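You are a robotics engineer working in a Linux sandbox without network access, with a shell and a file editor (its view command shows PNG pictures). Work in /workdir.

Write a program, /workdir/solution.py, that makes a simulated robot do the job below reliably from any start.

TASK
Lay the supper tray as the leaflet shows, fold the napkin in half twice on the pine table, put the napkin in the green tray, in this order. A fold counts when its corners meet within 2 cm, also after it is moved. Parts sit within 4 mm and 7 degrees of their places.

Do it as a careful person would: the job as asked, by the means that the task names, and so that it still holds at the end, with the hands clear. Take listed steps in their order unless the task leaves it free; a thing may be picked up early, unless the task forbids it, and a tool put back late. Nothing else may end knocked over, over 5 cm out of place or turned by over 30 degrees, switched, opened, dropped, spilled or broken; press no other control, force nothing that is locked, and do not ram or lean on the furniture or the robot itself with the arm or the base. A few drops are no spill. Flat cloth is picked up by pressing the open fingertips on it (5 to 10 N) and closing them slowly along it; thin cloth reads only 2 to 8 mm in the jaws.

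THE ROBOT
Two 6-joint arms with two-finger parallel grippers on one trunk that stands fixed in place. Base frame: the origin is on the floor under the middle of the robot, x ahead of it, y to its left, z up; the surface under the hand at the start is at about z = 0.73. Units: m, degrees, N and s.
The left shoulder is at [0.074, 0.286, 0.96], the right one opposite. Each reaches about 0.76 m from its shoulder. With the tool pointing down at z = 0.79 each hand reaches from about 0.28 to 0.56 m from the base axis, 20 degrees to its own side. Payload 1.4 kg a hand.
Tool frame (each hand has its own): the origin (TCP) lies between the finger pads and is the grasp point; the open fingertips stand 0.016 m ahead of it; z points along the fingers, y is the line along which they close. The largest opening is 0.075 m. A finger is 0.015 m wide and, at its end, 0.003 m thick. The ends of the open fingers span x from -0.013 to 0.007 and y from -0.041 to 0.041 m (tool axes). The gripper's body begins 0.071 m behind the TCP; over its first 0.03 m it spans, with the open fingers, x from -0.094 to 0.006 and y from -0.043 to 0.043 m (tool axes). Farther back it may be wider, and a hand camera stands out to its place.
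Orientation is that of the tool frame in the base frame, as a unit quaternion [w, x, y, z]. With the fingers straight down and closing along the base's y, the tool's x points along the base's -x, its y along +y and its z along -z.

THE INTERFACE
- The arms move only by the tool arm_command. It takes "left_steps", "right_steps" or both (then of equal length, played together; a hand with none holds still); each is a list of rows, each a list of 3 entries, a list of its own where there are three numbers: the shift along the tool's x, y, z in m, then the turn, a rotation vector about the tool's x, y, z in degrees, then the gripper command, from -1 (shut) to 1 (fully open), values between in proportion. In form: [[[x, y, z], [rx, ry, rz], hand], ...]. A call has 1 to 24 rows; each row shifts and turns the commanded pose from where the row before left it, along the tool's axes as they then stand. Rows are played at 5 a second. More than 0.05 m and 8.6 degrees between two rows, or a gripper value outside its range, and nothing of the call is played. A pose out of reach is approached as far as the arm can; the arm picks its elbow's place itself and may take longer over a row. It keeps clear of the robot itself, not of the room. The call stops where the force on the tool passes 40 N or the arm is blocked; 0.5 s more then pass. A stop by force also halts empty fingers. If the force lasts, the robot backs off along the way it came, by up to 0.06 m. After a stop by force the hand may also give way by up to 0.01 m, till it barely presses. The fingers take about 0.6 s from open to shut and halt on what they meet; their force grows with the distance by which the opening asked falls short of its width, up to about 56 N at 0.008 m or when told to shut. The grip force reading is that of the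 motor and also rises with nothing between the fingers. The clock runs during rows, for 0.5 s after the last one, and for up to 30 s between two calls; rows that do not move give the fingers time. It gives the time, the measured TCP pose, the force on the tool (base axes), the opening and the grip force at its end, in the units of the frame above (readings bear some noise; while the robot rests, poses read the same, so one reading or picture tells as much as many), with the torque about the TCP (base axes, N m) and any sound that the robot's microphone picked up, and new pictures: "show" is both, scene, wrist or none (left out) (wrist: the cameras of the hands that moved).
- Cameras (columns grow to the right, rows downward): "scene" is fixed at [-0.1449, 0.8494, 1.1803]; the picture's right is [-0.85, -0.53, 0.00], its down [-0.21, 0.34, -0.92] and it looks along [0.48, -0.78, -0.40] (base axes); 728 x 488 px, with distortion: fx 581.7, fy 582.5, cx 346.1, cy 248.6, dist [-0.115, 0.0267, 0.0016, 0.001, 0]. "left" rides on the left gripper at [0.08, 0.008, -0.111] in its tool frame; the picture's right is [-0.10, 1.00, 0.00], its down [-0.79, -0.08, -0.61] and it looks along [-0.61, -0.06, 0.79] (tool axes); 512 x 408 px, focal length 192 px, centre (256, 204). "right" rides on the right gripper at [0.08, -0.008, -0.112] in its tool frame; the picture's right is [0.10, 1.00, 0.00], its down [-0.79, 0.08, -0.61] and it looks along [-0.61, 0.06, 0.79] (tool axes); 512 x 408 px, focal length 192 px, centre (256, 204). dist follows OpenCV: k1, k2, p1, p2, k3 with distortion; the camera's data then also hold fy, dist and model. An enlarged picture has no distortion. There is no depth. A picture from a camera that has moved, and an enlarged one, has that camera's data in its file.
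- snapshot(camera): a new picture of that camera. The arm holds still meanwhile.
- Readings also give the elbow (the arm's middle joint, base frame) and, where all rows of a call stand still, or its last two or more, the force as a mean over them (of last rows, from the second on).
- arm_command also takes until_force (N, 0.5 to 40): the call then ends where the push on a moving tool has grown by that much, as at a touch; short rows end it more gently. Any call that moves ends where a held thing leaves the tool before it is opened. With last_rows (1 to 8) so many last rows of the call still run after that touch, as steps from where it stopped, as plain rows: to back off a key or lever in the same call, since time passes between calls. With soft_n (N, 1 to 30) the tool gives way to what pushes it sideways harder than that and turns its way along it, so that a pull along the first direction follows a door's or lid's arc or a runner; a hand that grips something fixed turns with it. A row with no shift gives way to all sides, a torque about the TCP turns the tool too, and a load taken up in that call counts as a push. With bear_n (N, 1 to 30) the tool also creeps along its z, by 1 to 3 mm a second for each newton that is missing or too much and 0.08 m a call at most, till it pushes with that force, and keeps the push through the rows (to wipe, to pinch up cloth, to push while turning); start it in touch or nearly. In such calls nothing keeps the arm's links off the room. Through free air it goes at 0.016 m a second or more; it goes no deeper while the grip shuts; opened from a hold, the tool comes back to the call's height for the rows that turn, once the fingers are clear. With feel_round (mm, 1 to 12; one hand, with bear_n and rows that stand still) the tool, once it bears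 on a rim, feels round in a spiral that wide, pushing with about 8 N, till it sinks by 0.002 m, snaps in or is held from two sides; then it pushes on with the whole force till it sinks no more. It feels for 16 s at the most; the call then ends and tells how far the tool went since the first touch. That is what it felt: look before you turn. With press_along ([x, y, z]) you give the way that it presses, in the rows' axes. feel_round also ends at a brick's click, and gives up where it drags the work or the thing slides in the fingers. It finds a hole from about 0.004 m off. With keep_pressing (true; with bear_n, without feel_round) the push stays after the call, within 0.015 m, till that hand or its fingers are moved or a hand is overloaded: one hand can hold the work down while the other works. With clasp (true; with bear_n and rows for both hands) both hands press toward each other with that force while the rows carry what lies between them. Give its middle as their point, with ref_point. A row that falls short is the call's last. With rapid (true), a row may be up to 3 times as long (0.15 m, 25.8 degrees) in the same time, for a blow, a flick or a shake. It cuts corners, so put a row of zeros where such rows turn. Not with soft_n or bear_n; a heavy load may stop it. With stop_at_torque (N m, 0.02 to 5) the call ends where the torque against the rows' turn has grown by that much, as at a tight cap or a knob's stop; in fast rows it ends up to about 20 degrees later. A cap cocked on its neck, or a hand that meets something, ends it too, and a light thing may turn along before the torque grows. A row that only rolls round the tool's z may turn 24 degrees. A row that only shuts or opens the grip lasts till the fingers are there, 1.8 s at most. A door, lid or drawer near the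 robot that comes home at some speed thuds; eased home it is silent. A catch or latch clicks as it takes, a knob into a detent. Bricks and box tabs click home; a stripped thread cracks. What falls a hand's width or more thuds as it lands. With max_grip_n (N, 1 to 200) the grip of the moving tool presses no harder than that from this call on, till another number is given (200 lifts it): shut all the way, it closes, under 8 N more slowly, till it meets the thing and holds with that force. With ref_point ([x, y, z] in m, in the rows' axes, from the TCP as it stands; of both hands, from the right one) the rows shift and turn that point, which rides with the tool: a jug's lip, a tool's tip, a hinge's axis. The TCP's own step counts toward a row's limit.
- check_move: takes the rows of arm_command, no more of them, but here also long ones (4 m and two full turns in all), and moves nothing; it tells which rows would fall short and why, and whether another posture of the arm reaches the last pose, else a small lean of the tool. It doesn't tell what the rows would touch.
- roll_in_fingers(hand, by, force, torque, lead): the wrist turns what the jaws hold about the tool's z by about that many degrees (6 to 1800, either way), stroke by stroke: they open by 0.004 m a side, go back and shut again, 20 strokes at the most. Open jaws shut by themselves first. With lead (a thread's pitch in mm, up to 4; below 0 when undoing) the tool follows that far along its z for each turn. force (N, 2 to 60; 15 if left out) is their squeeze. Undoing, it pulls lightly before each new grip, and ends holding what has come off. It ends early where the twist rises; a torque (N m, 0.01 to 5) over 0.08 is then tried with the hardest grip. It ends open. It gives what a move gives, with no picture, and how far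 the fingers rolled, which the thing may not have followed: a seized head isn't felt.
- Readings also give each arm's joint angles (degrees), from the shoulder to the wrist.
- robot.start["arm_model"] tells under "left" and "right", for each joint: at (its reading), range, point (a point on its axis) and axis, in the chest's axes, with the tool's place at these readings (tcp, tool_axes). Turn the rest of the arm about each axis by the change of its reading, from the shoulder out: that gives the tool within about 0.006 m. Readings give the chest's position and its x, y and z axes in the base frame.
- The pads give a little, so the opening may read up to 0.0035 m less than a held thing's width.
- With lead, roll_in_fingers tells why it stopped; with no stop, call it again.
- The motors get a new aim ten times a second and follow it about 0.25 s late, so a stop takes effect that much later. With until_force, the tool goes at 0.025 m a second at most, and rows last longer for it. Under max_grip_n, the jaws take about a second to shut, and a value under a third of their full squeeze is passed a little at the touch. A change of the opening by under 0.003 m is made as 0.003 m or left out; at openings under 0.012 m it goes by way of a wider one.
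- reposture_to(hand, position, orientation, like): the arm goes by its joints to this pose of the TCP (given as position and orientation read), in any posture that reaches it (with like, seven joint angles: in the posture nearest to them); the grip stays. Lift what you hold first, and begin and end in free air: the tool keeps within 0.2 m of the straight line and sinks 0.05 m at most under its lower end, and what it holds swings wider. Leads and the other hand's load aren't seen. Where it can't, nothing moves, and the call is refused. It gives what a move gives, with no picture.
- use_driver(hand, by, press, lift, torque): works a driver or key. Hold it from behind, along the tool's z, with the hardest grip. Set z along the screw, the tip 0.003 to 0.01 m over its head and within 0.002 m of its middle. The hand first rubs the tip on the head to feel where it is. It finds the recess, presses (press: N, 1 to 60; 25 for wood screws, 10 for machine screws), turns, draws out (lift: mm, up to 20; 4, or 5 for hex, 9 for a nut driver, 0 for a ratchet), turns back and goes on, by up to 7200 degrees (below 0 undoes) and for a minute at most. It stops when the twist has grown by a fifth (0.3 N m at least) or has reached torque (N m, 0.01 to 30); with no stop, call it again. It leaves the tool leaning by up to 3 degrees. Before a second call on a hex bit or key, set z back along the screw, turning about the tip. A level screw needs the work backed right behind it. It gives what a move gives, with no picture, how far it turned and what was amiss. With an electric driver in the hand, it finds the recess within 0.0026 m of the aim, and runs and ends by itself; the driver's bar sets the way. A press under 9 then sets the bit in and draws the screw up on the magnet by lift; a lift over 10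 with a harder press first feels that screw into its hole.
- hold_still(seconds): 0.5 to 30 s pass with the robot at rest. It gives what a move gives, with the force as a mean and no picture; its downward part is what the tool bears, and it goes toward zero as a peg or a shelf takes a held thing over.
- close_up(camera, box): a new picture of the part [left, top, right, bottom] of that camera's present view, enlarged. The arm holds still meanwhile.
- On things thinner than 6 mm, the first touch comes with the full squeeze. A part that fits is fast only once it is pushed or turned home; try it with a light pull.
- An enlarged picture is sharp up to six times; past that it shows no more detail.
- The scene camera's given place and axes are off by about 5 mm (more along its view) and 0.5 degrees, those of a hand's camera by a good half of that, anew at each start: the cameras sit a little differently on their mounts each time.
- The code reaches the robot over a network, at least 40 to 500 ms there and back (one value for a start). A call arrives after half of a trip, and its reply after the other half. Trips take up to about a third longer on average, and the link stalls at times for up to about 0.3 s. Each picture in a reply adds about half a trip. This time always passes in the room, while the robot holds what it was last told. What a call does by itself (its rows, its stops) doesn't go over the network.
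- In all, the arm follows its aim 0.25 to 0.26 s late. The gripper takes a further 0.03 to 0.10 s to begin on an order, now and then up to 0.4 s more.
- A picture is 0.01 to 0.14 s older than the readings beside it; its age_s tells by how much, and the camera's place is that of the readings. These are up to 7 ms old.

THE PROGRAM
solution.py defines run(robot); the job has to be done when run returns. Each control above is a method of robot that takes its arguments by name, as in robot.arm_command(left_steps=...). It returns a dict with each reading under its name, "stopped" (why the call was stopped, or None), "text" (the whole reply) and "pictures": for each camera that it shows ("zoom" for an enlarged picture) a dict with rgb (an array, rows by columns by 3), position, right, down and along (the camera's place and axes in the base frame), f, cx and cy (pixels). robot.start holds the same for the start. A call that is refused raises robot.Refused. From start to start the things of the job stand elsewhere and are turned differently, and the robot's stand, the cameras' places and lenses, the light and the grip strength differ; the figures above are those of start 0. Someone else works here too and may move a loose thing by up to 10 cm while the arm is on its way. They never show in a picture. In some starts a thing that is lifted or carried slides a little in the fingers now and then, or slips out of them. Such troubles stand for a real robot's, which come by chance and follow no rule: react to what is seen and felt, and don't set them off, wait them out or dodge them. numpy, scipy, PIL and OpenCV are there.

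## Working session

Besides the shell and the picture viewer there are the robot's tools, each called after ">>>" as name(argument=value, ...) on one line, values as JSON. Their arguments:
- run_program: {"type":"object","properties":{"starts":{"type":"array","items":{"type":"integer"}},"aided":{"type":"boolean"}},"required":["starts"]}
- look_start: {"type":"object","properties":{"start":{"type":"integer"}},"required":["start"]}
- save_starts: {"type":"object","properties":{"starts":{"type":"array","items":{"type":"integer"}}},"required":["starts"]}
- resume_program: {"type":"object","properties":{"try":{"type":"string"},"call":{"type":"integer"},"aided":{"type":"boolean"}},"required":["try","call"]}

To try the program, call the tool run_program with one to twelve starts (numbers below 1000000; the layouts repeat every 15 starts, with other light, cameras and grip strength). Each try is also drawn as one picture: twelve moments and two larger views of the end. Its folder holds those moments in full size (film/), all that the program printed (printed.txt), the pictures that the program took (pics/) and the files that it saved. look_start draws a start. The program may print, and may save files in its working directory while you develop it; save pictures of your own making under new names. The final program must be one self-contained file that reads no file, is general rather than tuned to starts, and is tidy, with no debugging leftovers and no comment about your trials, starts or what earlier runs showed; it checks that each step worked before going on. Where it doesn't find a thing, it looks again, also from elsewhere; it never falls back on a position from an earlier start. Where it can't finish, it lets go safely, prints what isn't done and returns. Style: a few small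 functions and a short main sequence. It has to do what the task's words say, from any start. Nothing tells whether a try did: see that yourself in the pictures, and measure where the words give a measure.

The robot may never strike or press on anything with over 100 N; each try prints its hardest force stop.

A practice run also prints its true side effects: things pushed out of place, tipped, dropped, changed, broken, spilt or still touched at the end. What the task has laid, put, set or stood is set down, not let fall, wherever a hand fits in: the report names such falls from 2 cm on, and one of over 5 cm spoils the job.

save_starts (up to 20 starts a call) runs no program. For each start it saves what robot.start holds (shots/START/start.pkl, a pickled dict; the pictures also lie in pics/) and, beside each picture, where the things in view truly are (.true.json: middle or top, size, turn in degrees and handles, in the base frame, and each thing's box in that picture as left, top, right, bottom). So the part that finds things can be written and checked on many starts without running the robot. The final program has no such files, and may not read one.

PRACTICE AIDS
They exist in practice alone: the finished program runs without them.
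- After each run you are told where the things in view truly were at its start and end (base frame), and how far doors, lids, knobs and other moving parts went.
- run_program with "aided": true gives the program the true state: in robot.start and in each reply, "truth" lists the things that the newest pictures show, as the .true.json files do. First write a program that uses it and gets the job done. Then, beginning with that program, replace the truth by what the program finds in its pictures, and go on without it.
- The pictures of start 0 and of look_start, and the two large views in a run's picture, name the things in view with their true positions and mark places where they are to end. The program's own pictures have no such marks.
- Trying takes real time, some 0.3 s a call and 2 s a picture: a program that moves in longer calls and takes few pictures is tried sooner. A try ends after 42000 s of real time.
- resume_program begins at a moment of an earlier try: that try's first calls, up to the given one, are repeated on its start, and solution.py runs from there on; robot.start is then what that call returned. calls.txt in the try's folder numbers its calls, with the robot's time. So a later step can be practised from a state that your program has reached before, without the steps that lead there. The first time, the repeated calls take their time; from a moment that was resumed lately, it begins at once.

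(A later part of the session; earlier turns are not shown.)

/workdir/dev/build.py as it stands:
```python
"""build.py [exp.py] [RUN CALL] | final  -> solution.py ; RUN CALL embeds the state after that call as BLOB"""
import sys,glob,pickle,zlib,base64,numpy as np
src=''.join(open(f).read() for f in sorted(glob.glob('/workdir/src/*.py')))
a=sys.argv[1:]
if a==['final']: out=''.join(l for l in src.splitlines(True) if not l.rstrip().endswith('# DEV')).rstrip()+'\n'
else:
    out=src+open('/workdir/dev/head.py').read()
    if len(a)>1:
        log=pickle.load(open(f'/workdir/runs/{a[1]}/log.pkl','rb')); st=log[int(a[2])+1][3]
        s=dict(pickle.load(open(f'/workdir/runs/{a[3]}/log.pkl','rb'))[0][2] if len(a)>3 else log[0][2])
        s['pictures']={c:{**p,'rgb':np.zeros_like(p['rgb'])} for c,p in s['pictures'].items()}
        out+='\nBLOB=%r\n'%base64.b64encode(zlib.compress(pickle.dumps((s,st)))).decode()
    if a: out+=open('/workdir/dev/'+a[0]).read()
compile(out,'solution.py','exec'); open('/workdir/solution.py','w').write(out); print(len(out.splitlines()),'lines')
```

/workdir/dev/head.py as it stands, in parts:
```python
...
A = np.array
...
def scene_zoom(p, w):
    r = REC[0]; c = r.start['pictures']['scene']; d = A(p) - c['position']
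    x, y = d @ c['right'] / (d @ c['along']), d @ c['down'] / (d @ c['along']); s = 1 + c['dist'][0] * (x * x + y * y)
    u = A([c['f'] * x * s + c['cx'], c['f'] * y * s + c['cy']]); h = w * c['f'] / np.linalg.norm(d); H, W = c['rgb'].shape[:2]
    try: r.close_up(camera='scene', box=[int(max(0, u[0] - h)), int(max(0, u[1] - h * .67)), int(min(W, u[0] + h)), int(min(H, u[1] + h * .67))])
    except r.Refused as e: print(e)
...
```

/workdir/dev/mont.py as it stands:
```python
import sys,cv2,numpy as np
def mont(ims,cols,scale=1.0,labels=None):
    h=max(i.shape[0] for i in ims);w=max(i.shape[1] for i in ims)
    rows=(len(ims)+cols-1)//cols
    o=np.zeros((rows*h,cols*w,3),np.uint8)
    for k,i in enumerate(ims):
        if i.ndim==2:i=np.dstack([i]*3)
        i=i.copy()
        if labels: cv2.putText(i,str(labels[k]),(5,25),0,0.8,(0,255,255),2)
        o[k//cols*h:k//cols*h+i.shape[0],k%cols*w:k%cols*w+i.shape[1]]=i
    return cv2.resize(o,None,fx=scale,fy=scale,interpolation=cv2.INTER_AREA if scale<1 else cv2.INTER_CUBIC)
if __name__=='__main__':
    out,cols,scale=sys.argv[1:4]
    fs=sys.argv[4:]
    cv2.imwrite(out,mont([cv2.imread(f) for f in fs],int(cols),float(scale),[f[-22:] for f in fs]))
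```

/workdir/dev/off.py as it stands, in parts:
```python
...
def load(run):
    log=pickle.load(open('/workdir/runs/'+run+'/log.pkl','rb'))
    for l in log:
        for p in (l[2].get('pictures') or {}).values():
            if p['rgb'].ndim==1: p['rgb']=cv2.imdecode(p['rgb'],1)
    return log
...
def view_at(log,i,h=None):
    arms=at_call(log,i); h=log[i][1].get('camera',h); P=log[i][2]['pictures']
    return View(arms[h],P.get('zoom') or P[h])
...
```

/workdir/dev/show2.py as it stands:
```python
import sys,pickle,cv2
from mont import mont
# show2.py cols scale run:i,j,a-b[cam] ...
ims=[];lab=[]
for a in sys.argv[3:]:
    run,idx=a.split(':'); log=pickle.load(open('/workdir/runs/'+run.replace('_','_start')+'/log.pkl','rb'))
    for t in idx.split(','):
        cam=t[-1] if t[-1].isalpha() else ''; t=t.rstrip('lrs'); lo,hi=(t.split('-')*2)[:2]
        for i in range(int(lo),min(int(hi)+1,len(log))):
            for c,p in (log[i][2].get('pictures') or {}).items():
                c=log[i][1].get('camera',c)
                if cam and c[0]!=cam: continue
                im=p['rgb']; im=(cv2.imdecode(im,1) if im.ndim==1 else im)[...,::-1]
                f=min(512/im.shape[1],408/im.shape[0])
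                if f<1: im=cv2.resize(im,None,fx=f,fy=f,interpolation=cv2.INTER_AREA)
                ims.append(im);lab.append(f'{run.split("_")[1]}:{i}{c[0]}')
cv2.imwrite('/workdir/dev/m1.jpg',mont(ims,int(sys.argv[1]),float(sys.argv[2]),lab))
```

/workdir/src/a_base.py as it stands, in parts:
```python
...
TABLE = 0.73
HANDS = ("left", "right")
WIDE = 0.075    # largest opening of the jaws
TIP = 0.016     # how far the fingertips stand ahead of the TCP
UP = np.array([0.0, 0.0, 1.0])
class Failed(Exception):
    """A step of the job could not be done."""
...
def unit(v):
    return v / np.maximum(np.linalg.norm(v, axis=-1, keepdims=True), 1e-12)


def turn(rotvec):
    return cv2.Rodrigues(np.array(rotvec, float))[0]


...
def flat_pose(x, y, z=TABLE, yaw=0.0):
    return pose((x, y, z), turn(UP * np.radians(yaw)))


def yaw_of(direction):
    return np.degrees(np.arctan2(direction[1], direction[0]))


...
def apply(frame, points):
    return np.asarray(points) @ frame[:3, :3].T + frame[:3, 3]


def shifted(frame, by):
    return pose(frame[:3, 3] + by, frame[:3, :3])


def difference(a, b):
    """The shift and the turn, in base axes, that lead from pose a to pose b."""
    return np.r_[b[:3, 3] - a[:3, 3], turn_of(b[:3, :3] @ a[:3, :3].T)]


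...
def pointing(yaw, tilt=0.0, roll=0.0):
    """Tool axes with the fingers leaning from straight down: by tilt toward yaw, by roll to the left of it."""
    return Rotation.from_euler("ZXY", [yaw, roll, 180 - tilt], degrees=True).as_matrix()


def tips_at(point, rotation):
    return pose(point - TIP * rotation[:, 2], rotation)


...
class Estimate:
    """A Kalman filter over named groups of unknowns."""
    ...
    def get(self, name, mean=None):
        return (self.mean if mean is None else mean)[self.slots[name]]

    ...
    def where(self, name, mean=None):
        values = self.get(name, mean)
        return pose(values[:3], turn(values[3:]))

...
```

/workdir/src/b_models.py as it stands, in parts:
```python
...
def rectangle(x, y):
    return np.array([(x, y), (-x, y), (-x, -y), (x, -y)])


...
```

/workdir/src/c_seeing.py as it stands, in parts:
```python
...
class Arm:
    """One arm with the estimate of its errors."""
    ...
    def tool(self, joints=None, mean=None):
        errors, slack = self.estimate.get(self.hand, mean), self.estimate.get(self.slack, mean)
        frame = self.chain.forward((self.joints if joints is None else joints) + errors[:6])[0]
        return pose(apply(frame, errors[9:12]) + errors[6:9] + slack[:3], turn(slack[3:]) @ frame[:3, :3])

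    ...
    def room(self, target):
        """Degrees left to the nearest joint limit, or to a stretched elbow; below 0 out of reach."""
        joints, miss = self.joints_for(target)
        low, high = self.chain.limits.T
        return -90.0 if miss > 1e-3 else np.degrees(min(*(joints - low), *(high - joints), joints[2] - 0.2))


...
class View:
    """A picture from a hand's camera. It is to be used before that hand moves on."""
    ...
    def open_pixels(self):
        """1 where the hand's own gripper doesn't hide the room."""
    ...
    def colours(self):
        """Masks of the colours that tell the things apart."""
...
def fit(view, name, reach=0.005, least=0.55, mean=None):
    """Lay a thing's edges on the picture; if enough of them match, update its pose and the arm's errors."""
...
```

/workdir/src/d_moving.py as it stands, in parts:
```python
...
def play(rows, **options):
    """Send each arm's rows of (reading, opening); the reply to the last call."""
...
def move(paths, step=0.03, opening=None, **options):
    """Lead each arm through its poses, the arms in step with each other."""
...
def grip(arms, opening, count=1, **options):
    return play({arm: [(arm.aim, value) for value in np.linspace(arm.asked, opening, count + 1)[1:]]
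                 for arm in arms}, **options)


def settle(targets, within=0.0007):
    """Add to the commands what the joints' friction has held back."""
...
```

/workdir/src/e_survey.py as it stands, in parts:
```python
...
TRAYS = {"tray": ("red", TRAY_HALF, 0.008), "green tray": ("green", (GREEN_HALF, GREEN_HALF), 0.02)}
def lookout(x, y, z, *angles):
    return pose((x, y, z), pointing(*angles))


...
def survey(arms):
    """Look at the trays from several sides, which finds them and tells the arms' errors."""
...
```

```bash
cd /workdir && cat > dev/e6.py <<'E'
flat=lambda p:A([p[0],p[1],TABLE])
def least_tilt(arm,points,yaw,lo=0):
    for tilt in range(lo,46,5):
        if all(arm.room(tips_at(p,pointing(yaw,tilt)))>12 for p in points): return tilt
    raise Failed('no tilt')
def leaned(arm,p,R,d):
    """lean toward +-d as little as reach needs"""
    for lean in (0,5,10,15,20,25,30,35,40,45,50,55,60,-10,-20,-30,-40):
        t=tips_at(p,turn(np.cross(d,UP)*np.radians(lean))@R)
        if arm.room(t)>12: return t
    raise Failed('no lean')
def scoop(E,s,m=.012,thick=.0013,F=6,n=6):
    """E: arm -> (edge point, outward normal, rotation)"""
    arms=list(E); w=s+m; G={}
    for a,(e,nn,R) in E.items(): G[a]=tips_at(e+nn*(m-s)/2,turn(np.cross(UP,nn)*thick/w)@R)
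    x=move({a:[shifted(g,UP*.06)] for a,g in G.items()},opening=w,show='wrist')
    for a in arms:
        v=View(a,x['pictures'][a.hand])
        for nm in TRAYS: fit(v,nm,.007)
    move({a:[shifted(g,UP*.012)] for a,g in G.items()},step=.015); settle({a:shifted(g,UP*.012) for a,g in G.items()},.002)
    grip(arms,w,7,bear_n=F)
    for a in arms: d=difference(G[a],a.tool()); print('touch',(d[:3]*1e3).round(1),np.degrees(d[3:]).round(1))
    tips(arms)
    for _ in range(3):
        x=play({a:[(shifted(a.aim,-E[a][1]*(a.opening-o)/2),o) for o in np.linspace(a.opening,0,n+1)[1:]] for a in arms},bear_n=F)
        if not x['stopped']: break
        n=2
    move({a:[shifted(a.tool(),UP*.055-E[a][1]*.01)] for a in arms},step=.012); tips(arms)
    print('HELD',[round(a.opening*1e3,1) for a in arms])
    if min(a.opening for a in arms)<.0004: raise Failed('empty')
def tips(aa):
    for a in aa: a.robot.close_up(camera=a.hand,box=[166,110,346,254])
def main(r):
    est=Estimate(); arms=[Arm(r,h,est) for h in HANDS]; r.arms=arms; left,right=arms
    survey(arms)
    W=est.where('tray')@np.linalg.inv(flat_pose(*r.T['supper tray']['centre'][:2]))
    print('green err',(est.get('green tray')[:3]-apply(W,r.T['green tray']['centre']))[:2])
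    def nap(tag=''):
        t=r.T['napkin']; C=A(t['own_corners']); print('  napkin',tag,t['own_corners'],t['top_z'],t['lies_open'],'d',[round(np.linalg.norm(C[i]-C[j])*1e3) for i,j in((0,3),(1,2),(0,1),(2,3),(0,2),(1,3))]); return apply(W,C)
    C=nap(); ce=C.mean(0)
    lays={(53,2):0,(56,2):5,(51,4):7,(49,2):8,(45,5):11,(54,5):9}
    key=min(lays,key=lambda k:np.hypot(*(A(k)/100-A(r.T['napkin']['centre'])[:2]))); n=lays[key]
    s1,s2,s3,side={0:(.016,.022,.03,0),5:(.022,.03,.035,0),7:(.028,.035,.04,0),8:(.016,.03,.03,1),11:(.022,.022,.04,1),9:(.022,.03,.03,0)}[n]
    print('LAY',n,s1,s2,s3,side)
    X,Y=np.eye(3)[:2]; sg={left:1,right:-1}; IN=.025
    near={left:flat(C[2]),right:flat(C[3])}; u=unit(near[left]-near[right]); nn=np.cross(UP,u)
    scoop({a:(near[a]-sg[a]*u*IN,nn,pointing(yaw_of(-sg[a]*u),10)) for a in arms},s1)
    tray=est.where('tray'); green=est.where('green tray')
    far_x=min(tray[0,3]+.085+.15,C[:2,0].min()-.03); yc=apply(green,np.c_[rectangle(.1,.1),np.zeros(4)])[:,1].min()-.02-.161
    R={a:pointing(-sg[a]*90,10) for a in arms}; half=.161-IN-.003
    at=lambda a,x,h:leaned(a,A([x,yc+sg[a]*half,TABLE+h]),R[a],X)
    move({a:[leaned(a,apply(a.tool(),[0,0,TIP])+[.03,0,.09],R[a],X),at(a,far_x-.13,.22),at(a,far_x-.16,.17)] for a in arms},step=.02,show='wrist'); scene_zoom(A([far_x-.1,yc,.8]),.25)
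    C=nap('hang'); far={left:flat(C[1]),right:flat(C[0])}; u=unit(far[left]-far[right]); d=np.cross(u,UP); mid=(far[left]+far[right])/2
    at=lambda a,b,h:leaned(a,mid+sg[a]*u*half-d*(b+s1+.004)+UP*h,pointing(yaw_of(-sg[a]*u),10),d)
    move({a:[at(a,.10,.115),at(a,.03,.055),at(a,0,.012)] for a in arms},step=.015); tips(arms); nap('down')
    grip(arms,.02); move({a:[at(a,-.02,.04)] for a in arms},step=.015)
    move({a:[lookout(.40,yc+sg[a]*.14,.92,0,0)] for a in arms},opening=WIDE,show='wrist'); scene_zoom(mid-d*.08,.2)
    C=nap('FOLD1')
    move({left:[lookout(.33,.28,.93,0,-5)]})
    el,er=flat((C[1]+C[2])/2),flat((C[0]+C[3])/2); u=unit(el-er); d=np.cross(u,UP); el,er=el-d*.078,er-d*.078
    tilt=least_tilt(right,[er+UP*.06,(el+er)/2],yaw_of(d)); R=pointing(yaw_of(d),tilt); print('tilt',tilt)
    scoop({right:(er,-u,R)},s2,thick=.0026)
    at=lambda b,h:leaned(right,el-u*(b+s2+.005)+UP*h,R,u)
    move({right:[at(.23,.08),at(.15,.125)]},step=.015); scene_zoom((el+er)/2+UP*.05,.2); nap('half')
    move({right:[at(.08,.10),at(.03,.06),at(0,.016)]},step=.015,show='wrist'); scene_zoom(el-u*.08,.14); nap('down')
    grip([right],.02); move({right:[at(-.02,.045)]},step=.015)
    move({right:[lookout(.40,-.12,.92,0,0)],left:[lookout(.40,el[1]+.02,.92,0,0)]} if el[1]>.08 else {right:[lookout(.40,-.12,.92,0,0)]},opening=WIDE,show='wrist'); scene_zoom(el-u*.08,.14)
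    C=nap('FOLD2'); c=flat(C.mean(0))
    move({right:[lookout(.33,-.3,.93,0,0)]})
    e,nn,face=(c-u*.156-d*.078,-u,d) if side else (c-d*.158-u*.078,-d,-u)
    tilt=least_tilt(left,[e-nn*.03+UP*.06],yaw_of(face)); R=pointing(yaw_of(face),tilt); print('tilt',tilt)
    scoop({left:(e,nn,R)},s3,m=.018,thick=.005)
    L=.16-s3; move({left:[leaned(left,e-nn*.06+UP*(L+.05),R,-nn)]},step=.015); scene_zoom(e+UP*.1,.16); nap('carry')
    v=-green[:3,1] if side else -green[:3,0]; R=turn(UP*np.radians(yaw_of(v)-yaw_of(nn)))@R
    at=lambda b,h:leaned(left,green[:3,3]+v*(L-.08-b)+UP*(h+.005),R,-v)
    move({left:[at(L+.02,L+.05)]},step=.02)
    move({left:[at(L+.01,L+.01),at(L-.035,L-.015),at(.04,.05)]},step=.012); scene_zoom(green[:3,3]+UP*.04,.16)
    move({left:[at(0,.016)]},step=.012); nap('down')
    grip([left],.03); move({left:[at(-.01,.06)]},step=.015)
    move({left:[leaned(left,green[:3,3]+[0,0,.17],pointing(0),X)]},opening=WIDE,show='wrist'); scene_zoom(green[:3,3],.14); nap('TRAY')
E
python3 dev/build.py e6.py
```

```text
755 lines
```

>>> run_program(starts=[30,35,37,38,41,39], aided=true)

```text
start 30: the program ran to its end; ended at 33 s after 14 calls; force stops 0; side effects: su napkin is still touched; picture: runs/008_start30/film.png
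truly, at the start (base frame, m): rice bowl middle [0.555, -0.229, 0.757], turned 175.0 degrees; relish dish middle [0.62, -0.396, 0.743], turned 120.0 degrees; tea cup middle [0.498, -0.352, 0.759], turned 41.0 degrees; long chopstick middle [0.271, 0.068, 0.747], turned 75.0 degrees; long chopstick middle [0.308, 0.058, 0.747], turned 75.0 degrees; napkin middle [0.53, 0.02, 0.73], its own corners [[0.693, -0.151, 0.731], [0.698, 0.172, 0.731], [0.376, 0.184, 0.731], [0.37, -0.138, 0.731]], 100% lying open; pine table top [0.598, -0.01, 0.73], turned 90.0 degrees; basket top [0.486, 0.309, 0.735], turned -77.0 degrees; chopstick stand middle [0.29, 0.063, 0.736], turned -105.0 degrees; supper tray middle [0.333, -0.285, 0.742], turned -90.0 degrees; green tray middle [0.486, 0.309, 0.745], turned -77.0 degrees
truly, at the end (base frame, m): rice bowl middle [0.555, -0.229, 0.757], turned 175.0 degrees; relish dish middle [0.62, -0.396, 0.743], turned 120.0 degrees; long chopstick middle [0.271, 0.068, 0.747], turned 75.0 degrees; long chopstick middle [0.308, 0.058, 0.747], turned 75.0 degrees; napkin middle [0.528, 0.02, 0.733], its own corners [[0.686, -0.153, 0.731], [0.693, 0.17, 0.731], [0.402, 0.176, 0.762], [0.368, -0.125, 0.731]], 99% lying open; pine table top [0.598, -0.01, 0.73], turned 90.0 degrees; basket top [0.486, 0.309, 0.735], turned -77.0 degrees; chopstick stand middle [0.29, 0.063, 0.736], turned -105.0 degrees; green tray middle [0.486, 0.309, 0.745], turned -77.0 degrees; supper tray middle [0.333, -0.285, 0.742], turned -90.0 degrees; supper tray leaflet middle [0.827, -0.09, 0.863], turned -89.0 degrees

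start 35: the program ran to its end; ended at 29 s after 14 calls; force stops 0; side effects: su napkin is still touched; picture: runs/008_start35/film.png
truly, at the start (base frame, m): rice bowl middle [0.551, -0.182, 0.757], turned -3.0 degrees; relish dish middle [0.693, -0.255, 0.743], turned -23.0 degrees; tea cup middle [0.689, -0.398, 0.759], turned 164.0 degrees; long chopstick middle [0.317, 0.026, 0.747], turned 75.0 degrees; long chopstick middle [0.354, 0.016, 0.747], turned 75.0 degrees; napkin middle [0.565, 0.021, 0.73], its own corners [[0.734, -0.143, 0.731], [0.727, 0.179, 0.731], [0.404, 0.177, 0.731], [0.412, -0.144, 0.731]], 100% lying open; pine table top [0.648, -0.01, 0.73], turned 90.0 degrees; basket top [0.406, 0.296, 0.735], turned -75.0 degrees; chopstick stand middle [0.335, 0.021, 0.736], turned -105.0 degrees; supper tray middle [0.383, -0.285, 0.742], turned -90.0 degrees; green tray middle [0.406, 0.296, 0.745], turned -75.0 degrees
truly, at the end (base frame, m): rice bowl middle [0.551, -0.182, 0.757], turned -3.0 degrees; relish dish middle [0.693, -0.255, 0.743], turned -23.0 degrees; tea cup middle [0.689, -0.398, 0.759], turned 164.0 degrees; long chopstick middle [0.317, 0.026, 0.747], turned 75.0 degrees; long chopstick middle [0.354, 0.016, 0.747], turned 75.0 degrees; napkin middle [0.567, 0.018, 0.732], its own corners [[0.734, -0.143, 0.731], [0.722, 0.18, 0.731], [0.415, 0.166, 0.731], [0.438, -0.129, 0.756]], 98% lying open; pine table top [0.648, -0.01, 0.73], turned 90.0 degrees; basket top [0.406, 0.296, 0.735], turned -75.0 degrees; green tray middle [0.406, 0.296, 0.745], turned -75.0 degrees; chopstick stand middle [0.335, 0.021, 0.736], turned -105.0 degrees; supper tray middle [0.383, -0.285, 0.742], turned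 -90.0 degrees; mailer leaflet middle [0.627, 0.205, 0.498], turned -90.0 degrees; lunch box leaflet middle [0.627, -0.225, 0.498], turned -90.0 degrees

start 37: the program ran to its end; ended at 105 s after 65 calls; force stops 0; side effects: none; picture: runs/008_start37/film.png
truly, at the start (base frame, m): rice bowl middle [0.62, -0.2, 0.757], turned -170.0 degrees; relish dish middle [0.544, -0.357, 0.743], turned 109.0 degrees; tea cup middle [0.695, -0.385, 0.759], turned 22.0 degrees; long chopstick middle [0.29, 0.008, 0.747], turned 87.0 degrees; long chopstick middle [0.328, 0.005, 0.747], turned 87.0 degrees; napkin middle [0.507, 0.036, 0.731], its own corners [[0.673, -0.132, 0.731], [0.672, 0.191, 0.731], [0.351, 0.195, 0.735], [0.35, -0.124, 0.731]], 100% lying open; pine table top [0.648, -0.01, 0.73], turned 90.0 degrees; basket top [0.482, 0.301, 0.735], turned -89.0 degrees; chopstick stand middle [0.309, 0.006, 0.736], turned -93.0 degrees; supper tray middle [0.383, -0.285, 0.742], turned -90.0 degrees; green tray middle [0.482, 0.301, 0.745], turned -89.0 degrees
truly, at the end (base frame, m): rice bowl middle [0.62, -0.2, 0.757], turned -170.0 degrees; relish dish middle [0.544, -0.357, 0.743], turned 109.0 degrees; tea cup middle [0.695, -0.385, 0.759], turned 22.0 degrees; long chopstick middle [0.29, 0.008, 0.747], turned 87.0 degrees; long chopstick middle [0.328, 0.005, 0.747], turned 87.0 degrees; napkin middle [0.51, 0.303, 0.751], its own corners [[0.551, 0.35, 0.737], [0.514, 0.321, 0.735], [0.508, 0.319, 0.746], [0.53, 0.34, 0.736]], 19% lying open; pine table top [0.648, -0.01, 0.73], turned 90.0 degrees; basket top [0.482, 0.301, 0.735], turned -89.0 degrees; green tray middle [0.482, 0.301, 0.745], turned -89.0 degrees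; supper tray middle [0.383, -0.285, 0.742], turned -90.0 degrees; chopstick stand middle [0.309, 0.006, 0.736], turned -93.0 degrees

start 38: the program ran to its end; ended at 29 s after 14 calls; force stops 0; side effects: none; picture: runs/008_start38/film.png
truly, at the start (base frame, m): rice bowl middle [0.533, -0.195, 0.757], turned -135.0 degrees; relish dish middle [0.445, -0.322, 0.743], turned 145.0 degrees; tea cup middle [0.55, -0.338, 0.759], turned -26.0 degrees; long chopstick middle [0.235, 0.055, 0.747], turned 88.0 degrees; long chopstick middle [0.273, 0.053, 0.747], turned 88.0 degrees; napkin middle [0.487, 0.024, 0.731], its own corners [[0.653, -0.145, 0.731], [0.654, 0.178, 0.731], [0.331, 0.186, 0.731], [0.33, -0.137, 0.731]], 100% lying open; pine table top [0.548, -0.01, 0.73], turned 90.0 degrees; basket top [0.354, 0.319, 0.735], turned -100.0 degrees; chopstick stand middle [0.254, 0.054, 0.736], turned -92.0 degrees; supper tray middle [0.283, -0.285, 0.742], turned -90.0 degrees; green tray middle [0.354, 0.319, 0.745], turned -100.0 degrees
truly, at the end (base frame, m): rice bowl middle [0.533, -0.195, 0.757], turned -135.0 degrees; relish dish middle [0.445, -0.322, 0.743], turned 145.0 degrees; long chopstick middle [0.235, 0.055, 0.747], turned 88.0 degrees; long chopstick middle [0.273, 0.053, 0.747], turned 88.0 degrees; napkin middle [0.485, 0.023, 0.731], its own corners [[0.647, -0.147, 0.731], [0.65, 0.176, 0.731], [0.332, 0.183, 0.731], [0.335, -0.133, 0.731]], 100% lying open; pine table top [0.548, -0.01, 0.73], turned 90.0 degrees; basket top [0.354, 0.319, 0.735], turned -100.0 degrees; chopstick stand middle [0.254, 0.054, 0.736], turned -92.0 degrees; green tray middle [0.354, 0.319, 0.745], turned -100.0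 degrees; supper tray middle [0.283, -0.285, 0.742], turned -90.0 degrees; supper tray leaflet middle [0.761, -0.09, 0.863], turned -81.0 degrees

start 41: the program ran to its end; ended at 30 s after 15 calls; force stops 0; side effects: su napkin is still touched; picture: runs/008_start41/film.png
truly, at the start (base frame, m): rice bowl middle [0.57, -0.18, 0.757], turned -69.0 degrees; relish dish middle [0.514, -0.416, 0.743], turned 4.0 degrees; tea cup middle [0.516, -0.33, 0.759], turned -162.0 degrees; long chopstick middle [0.223, 0.01, 0.747], turned 101.0 degrees; long chopstick middle [0.26, 0.017, 0.747], turned 101.0 degrees; napkin middle [0.452, 0.048, 0.73], its own corners [[0.608, -0.129, 0.731], [0.627, 0.193, 0.731], [0.305, 0.218, 0.731], [0.286, -0.104, 0.731]], 100% lying open; pine table top [0.548, -0.01, 0.73], turned 90.0 degrees; basket top [0.296, 0.334, 0.735], turned -92.0 degrees; chopstick stand middle [0.242, 0.013, 0.736], turned -79.0 degrees; supper tray middle [0.283, -0.285, 0.742], turned -90.0 degrees; green tray middle [0.296, 0.334, 0.745], turned -92.0 degrees
truly, at the end (base frame, m): rice bowl middle [0.57, -0.18, 0.757], turned -69.0 degrees; relish dish middle [0.514, -0.416, 0.743], turned 4.0 degrees; tea cup middle [0.516, -0.33, 0.759], turned -162.0 degrees; long chopstick middle [0.224, 0.01, 0.747], turned 102.0 degrees; long chopstick middle [0.292, 0.017, 0.742], turned 86.0 degrees; napkin middle [0.452, 0.05, 0.732], its own corners [[0.608, -0.126, 0.731], [0.622, 0.197, 0.731], [0.33, 0.21, 0.772], [0.285, -0.097, 0.731]], 99% lying open; pine table top [0.548, -0.01, 0.73], turned 90.0 degrees; basket top [0.296, 0.334, 0.735], turned -92.0 degrees; chopstick stand middle [0.243, 0.014,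 0.736], turned -78.0 degrees; green tray middle [0.296, 0.334, 0.745], turned -92.0 degrees; supper tray middle [0.283, -0.285, 0.742], turned -90.0 degrees

start 39: the program ran to its end; ended at 31 s after 17 calls; force stops 0; side effects: su napkin is still touched; picture: runs/008_start39/film.png
truly, at the start (base frame, m): rice bowl middle [0.616, -0.17, 0.757], turned 131.0 degrees; relish dish middle [0.693, -0.307, 0.743], turned 80.0 degrees; tea cup middle [0.561, -0.358, 0.759], turned -165.0 degrees; long chopstick middle [0.319, 0.01, 0.747], turned 93.0 degrees; long chopstick middle [0.357, 0.012, 0.747], turned 93.0 degrees; napkin middle [0.54, 0.046, 0.732], its own corners [[0.688, -0.137, 0.731], [0.719, 0.184, 0.731], [0.404, 0.191, 0.768], [0.368, -0.093, 0.734]], 100% lying open; pine table top [0.648, -0.01, 0.73], turned 90.0 degrees; basket top [0.452, 0.296, 0.735], turned -90.0 degrees; supper tray middle [0.383, -0.285, 0.742], turned -90.0 degrees; chopstick stand middle [0.338, 0.011, 0.736], turned -87.0 degrees; green tray middle [0.452, 0.296, 0.745], turned -90.0 degrees
truly, at the end (base frame, m): rice bowl middle [0.616, -0.17, 0.757], turned 131.0 degrees; long chopstick middle [0.318, 0.011, 0.747], turned 94.0 degrees; long chopstick middle [0.371, 0.011, 0.742], turned 81.0 degrees; napkin middle [0.541, 0.05, 0.737], its own corners [[0.683, -0.134, 0.731], [0.713, 0.188, 0.731], [0.461, 0.167, 0.797], [0.374, -0.073, 0.736]], 90% lying open; pine table top [0.648, -0.01, 0.73], turned 90.0 degrees; basket top [0.452, 0.296, 0.735], turned -90.0 degrees; chopstick stand middle [0.337, 0.012, 0.736], turned -86.0 degrees; green tray middle [0.452, 0.296, 0.745], turned -90.0 degrees; supper tray middle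 [0.383, -0.285, 0.742], turned -90.0 degrees
```

```bash
cd /workdir; for s in 30 35 38 41 39 37; do echo == $s; grep -E "LAY|green err|touch|HELD|napkin [a-zA-Z]|Error|Failed:|wall|tilt|reach" runs/008_start$s/out.txt | sed -E 's/\[\[.*\]\]//; s/; the commanded pose is now the measured one//; s/\{.bear_n.: 9\}//' | cut -c1-200; done; python3 dev/show2.py 6 0.5 008_37:8-70
```

```text
== 30
green err [-0.0011  0.0064]
LAY 0 0.016 0.022 0.03 0
touch [-0.3 -0.8  4.5] [ 0.3 -0.2  0.1]
touch [0.1 1.1 1.7] [-0.  -0.1  0. ]
HELD [1.8, 0.0]
<run_path>.Failed: empty
wall 130.16956686973572 cpu 7.4398852479999995
== 35
green err [-0.004   0.0044]
LAY 5 0.022 0.03 0.035 0
touch [-0.3 -0.8  3.9] [ 0.1 -0.1 -0.1]
touch [1.5 1.9 1.5] [-0.1  0.   0.1]
<run_path>.Failed: a move was stopped: stopped in row 4 (left hand): the held thing left the tool
wall 110.38955330848694 cpu 7.454298748
== 38
green err [0.0042 0.0051]
LAY 8 0.016 0.03 0.03 1
touch [-1.1 -1.2  3.1] [-0.  -0.2 -0.1]
touch [-0.4  2.5  0.7] [-0.  -0.1  0.2]
HELD [0.0, 0.0]
<run_path>.Failed: empty
wall 112.37526845932007 cpu 7.594036097999999
== 41
green err [-0.0029  0.004 ]
LAY 11 0.022 0.022 0.04 1
touch [ 0.8 -1.4  5.7] [-0.1 -0.3  0.2]
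touch [ 0.7  0.5 12.4] [ 0.1 -0.1  0.1]
HELD [1.5, 0.0]
<run_path>.Failed: empty
wall 119.40554523468018 cpu 7.405967519000001
== 39
green err [-0.0021  0.0039]
LAY 9 0.022 0.03 0.03 0
touch [-0.9 -2.1  4.4] [ 0.4 -0.  -0.2]
touch [ 2.   0.4 17.8] [ 0.2 -0.4 -0.2]
HELD [1.9, 0.0]
<run_path>.Failed: empty
wall 139.6157031059265 cpu 7.883100098
== 37
green err [-0.0042  0.0058]
LAY 7 0.028 0.035 0.04 0
touch [-0.8  0.   5.4] [0.3 0.4 0. ]
touch [-0.   1.1  3.2] [ 0.1 -0.1  0.1]
HELD [1.9, 1.5]
  napkin hang  0.911 0.52 d [256, 217, 323, 293, 397, 378]
  napkin down  0.761 0.47 d [62, 35, 320, 292, 316, 302]
  napkin FOLD1  0.767 0.48 d [56, 28, 319, 286, 311, 297]
tilt 20
touch [2.8 0.4 6.2] [ 0.   0.4 -0.2]
HELD [3.0]
  napkin half  0.869 0.32 d [35, 30, 259, 237, 245, 248]
  napkin down  0.763 0.23 d [80, 31, 94, 25, 80, 34]
  napkin FOLD2  0.763 0.24 d [84, 32, 82, 42, 68, 13]
tilt 0
touch [ 2.4 -1.1  4.1] [-0.3 -0.7 -0.1]
HELD [1.9]
  napkin carry  0.894 0.13 d [15, 25, 38, 34, 23, 53]
  napkin down  0.79 0.17 d [23, 13, 47, 32, 54, 25]
  napkin TRAY  0.785 0.19 d [23, 13, 47, 32, 54, 25]
wall 658.0952022075653 cpu 8.693932276
```

View /workdir/dev/m1.jpg

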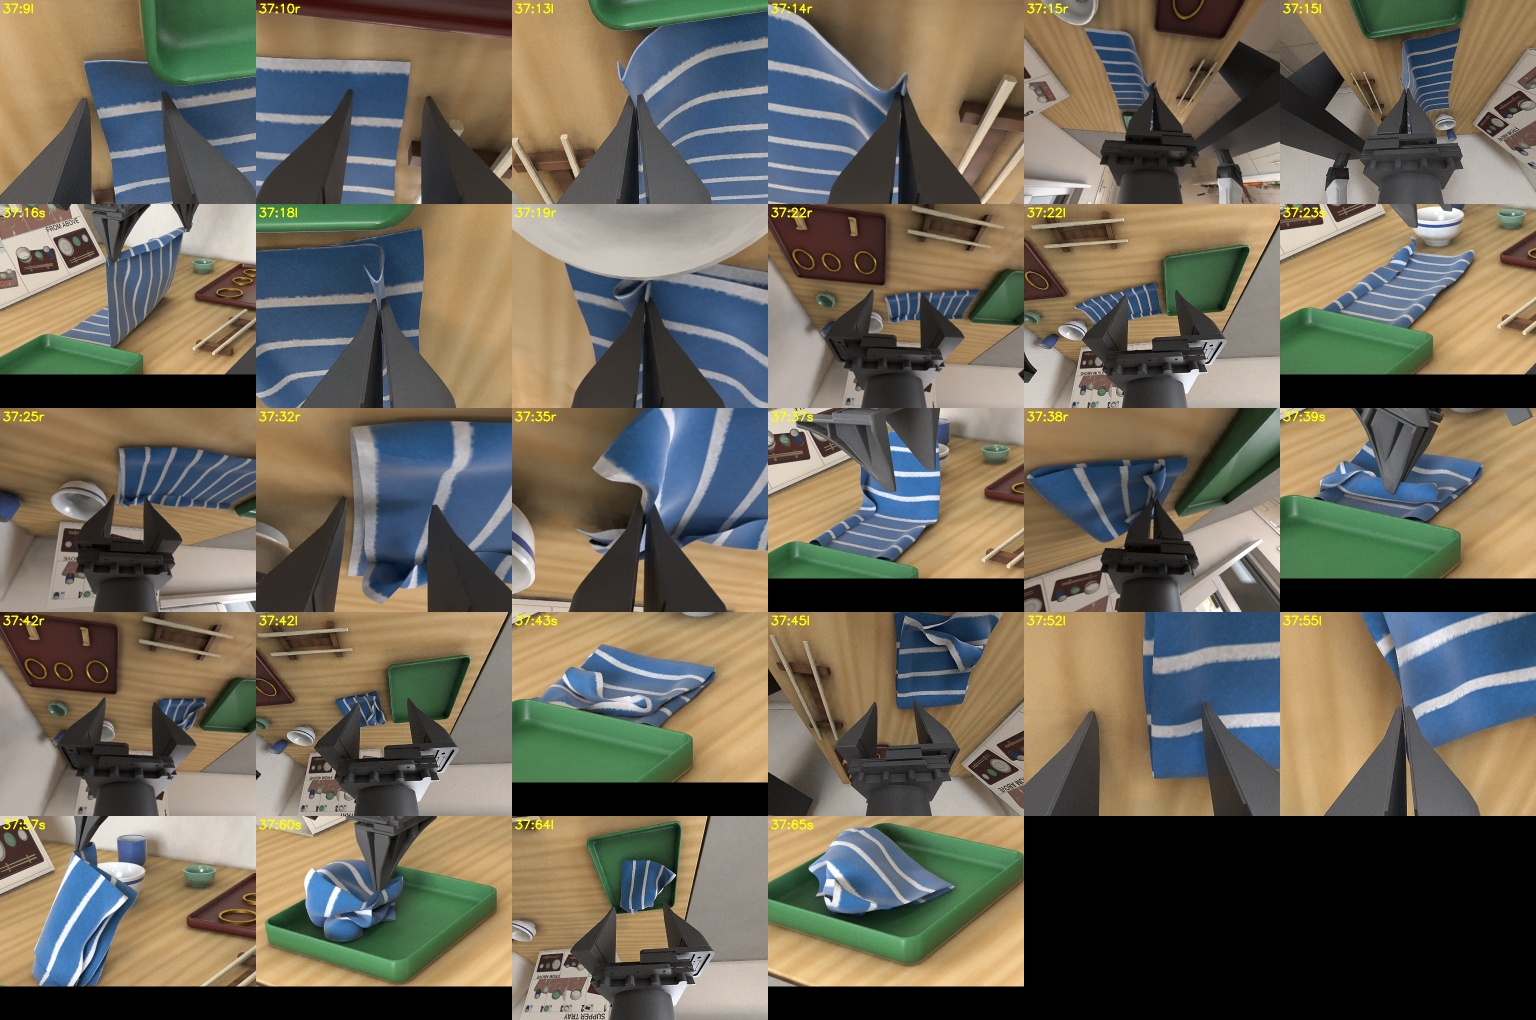

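```bash
cd /workdir
python3 dev/show2.py 4 0.6 008_30:8-14 008_38:8-14 008_35:8-14; grep bear_n runs/008_start3[08]/out.txt | cut -c1-220
```

```text
runs/008_start30/out.txt:#8 t=27.2 {'bear_n': 6}  l7 [0.384 0.156 0.746] F[-1.7, 0.7, 6.1] o=28.3 g=0 r7 [ 0.374 -0.115  0.747] F[-1.4, -0.9, 4.5] o=27.6 g=0
runs/008_start30/out.txt:#11 t=30.0 {'bear_n': 6}  l6 [0.399 0.154 0.746] F[-1.5, 0.3, 5.8] o=1.8 g=18 r6 [ 0.387 -0.112  0.747] F[-2.0, 0.1, 4.9] o=0.0 g=43
runs/008_start38/out.txt:#8 t=24.6 {'bear_n': 6}  l7 [0.326 0.149 0.75 ] F[-1.2, 0.9, 6.2] o=28.2 g=0 r7 [ 0.332 -0.118  0.745] F[-1.1, -0.9, 5.9] o=28.4 g=0
runs/008_start38/out.txt:#11 t=26.8 {'bear_n': 6}  l6 [0.34  0.147 0.75 ] F[-2.1, -0.6, 7.1] o=0.0 g=39 r6 [ 0.345 -0.116  0.746] F[-2.7, -1.1, 6.0] o=0.1 g=1
```

View /workdir/dev/m1.jpg

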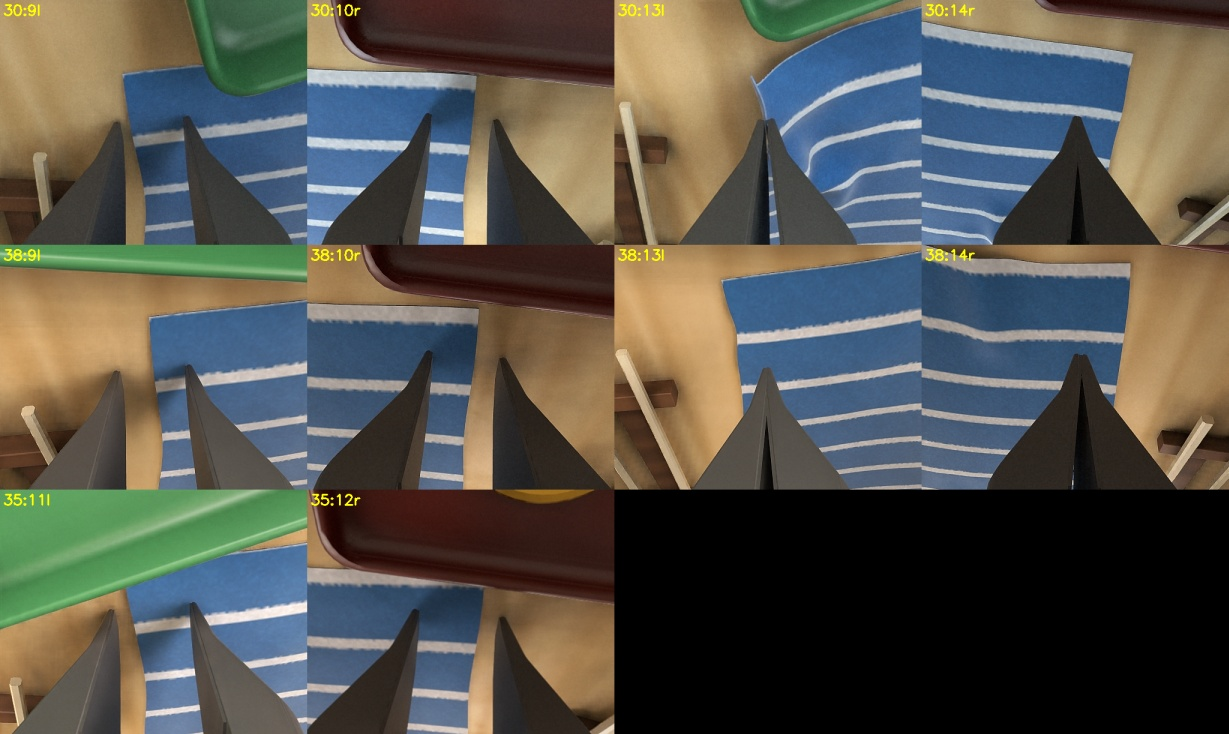

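```bash
cd /workdir/dev
cat > t6.py <<'E'
from off import *
COL={'red':(0,0,200),'brown':(0,70,120),'green':(0,220,0),'blue':(255,60,0),'wood':(60,150,190),'white':(255,255,255)}
R=[]
for run,i in (('007_start32',2),('006_start34',3),('008_start39',3),('007_start31',1),('008_start41',4),('008_start38',3)):
    log=load(run); v=view_at(log,i,'right'); m=v.colours(); im=np.zeros(v.rgb.shape,np.uint8)+60
    for k in ('wood','white','brown','red','green','blue'): im[m[k]]=COL[k]
    im[v.open_pixels()<.5]//=3
    R+=[np.uint8(v.rgb[...,::-1]),im]
cv2.imwrite('m1.jpg',mont(R,4,.75))
E
python3 t6.py
```

```text
(no output)
```

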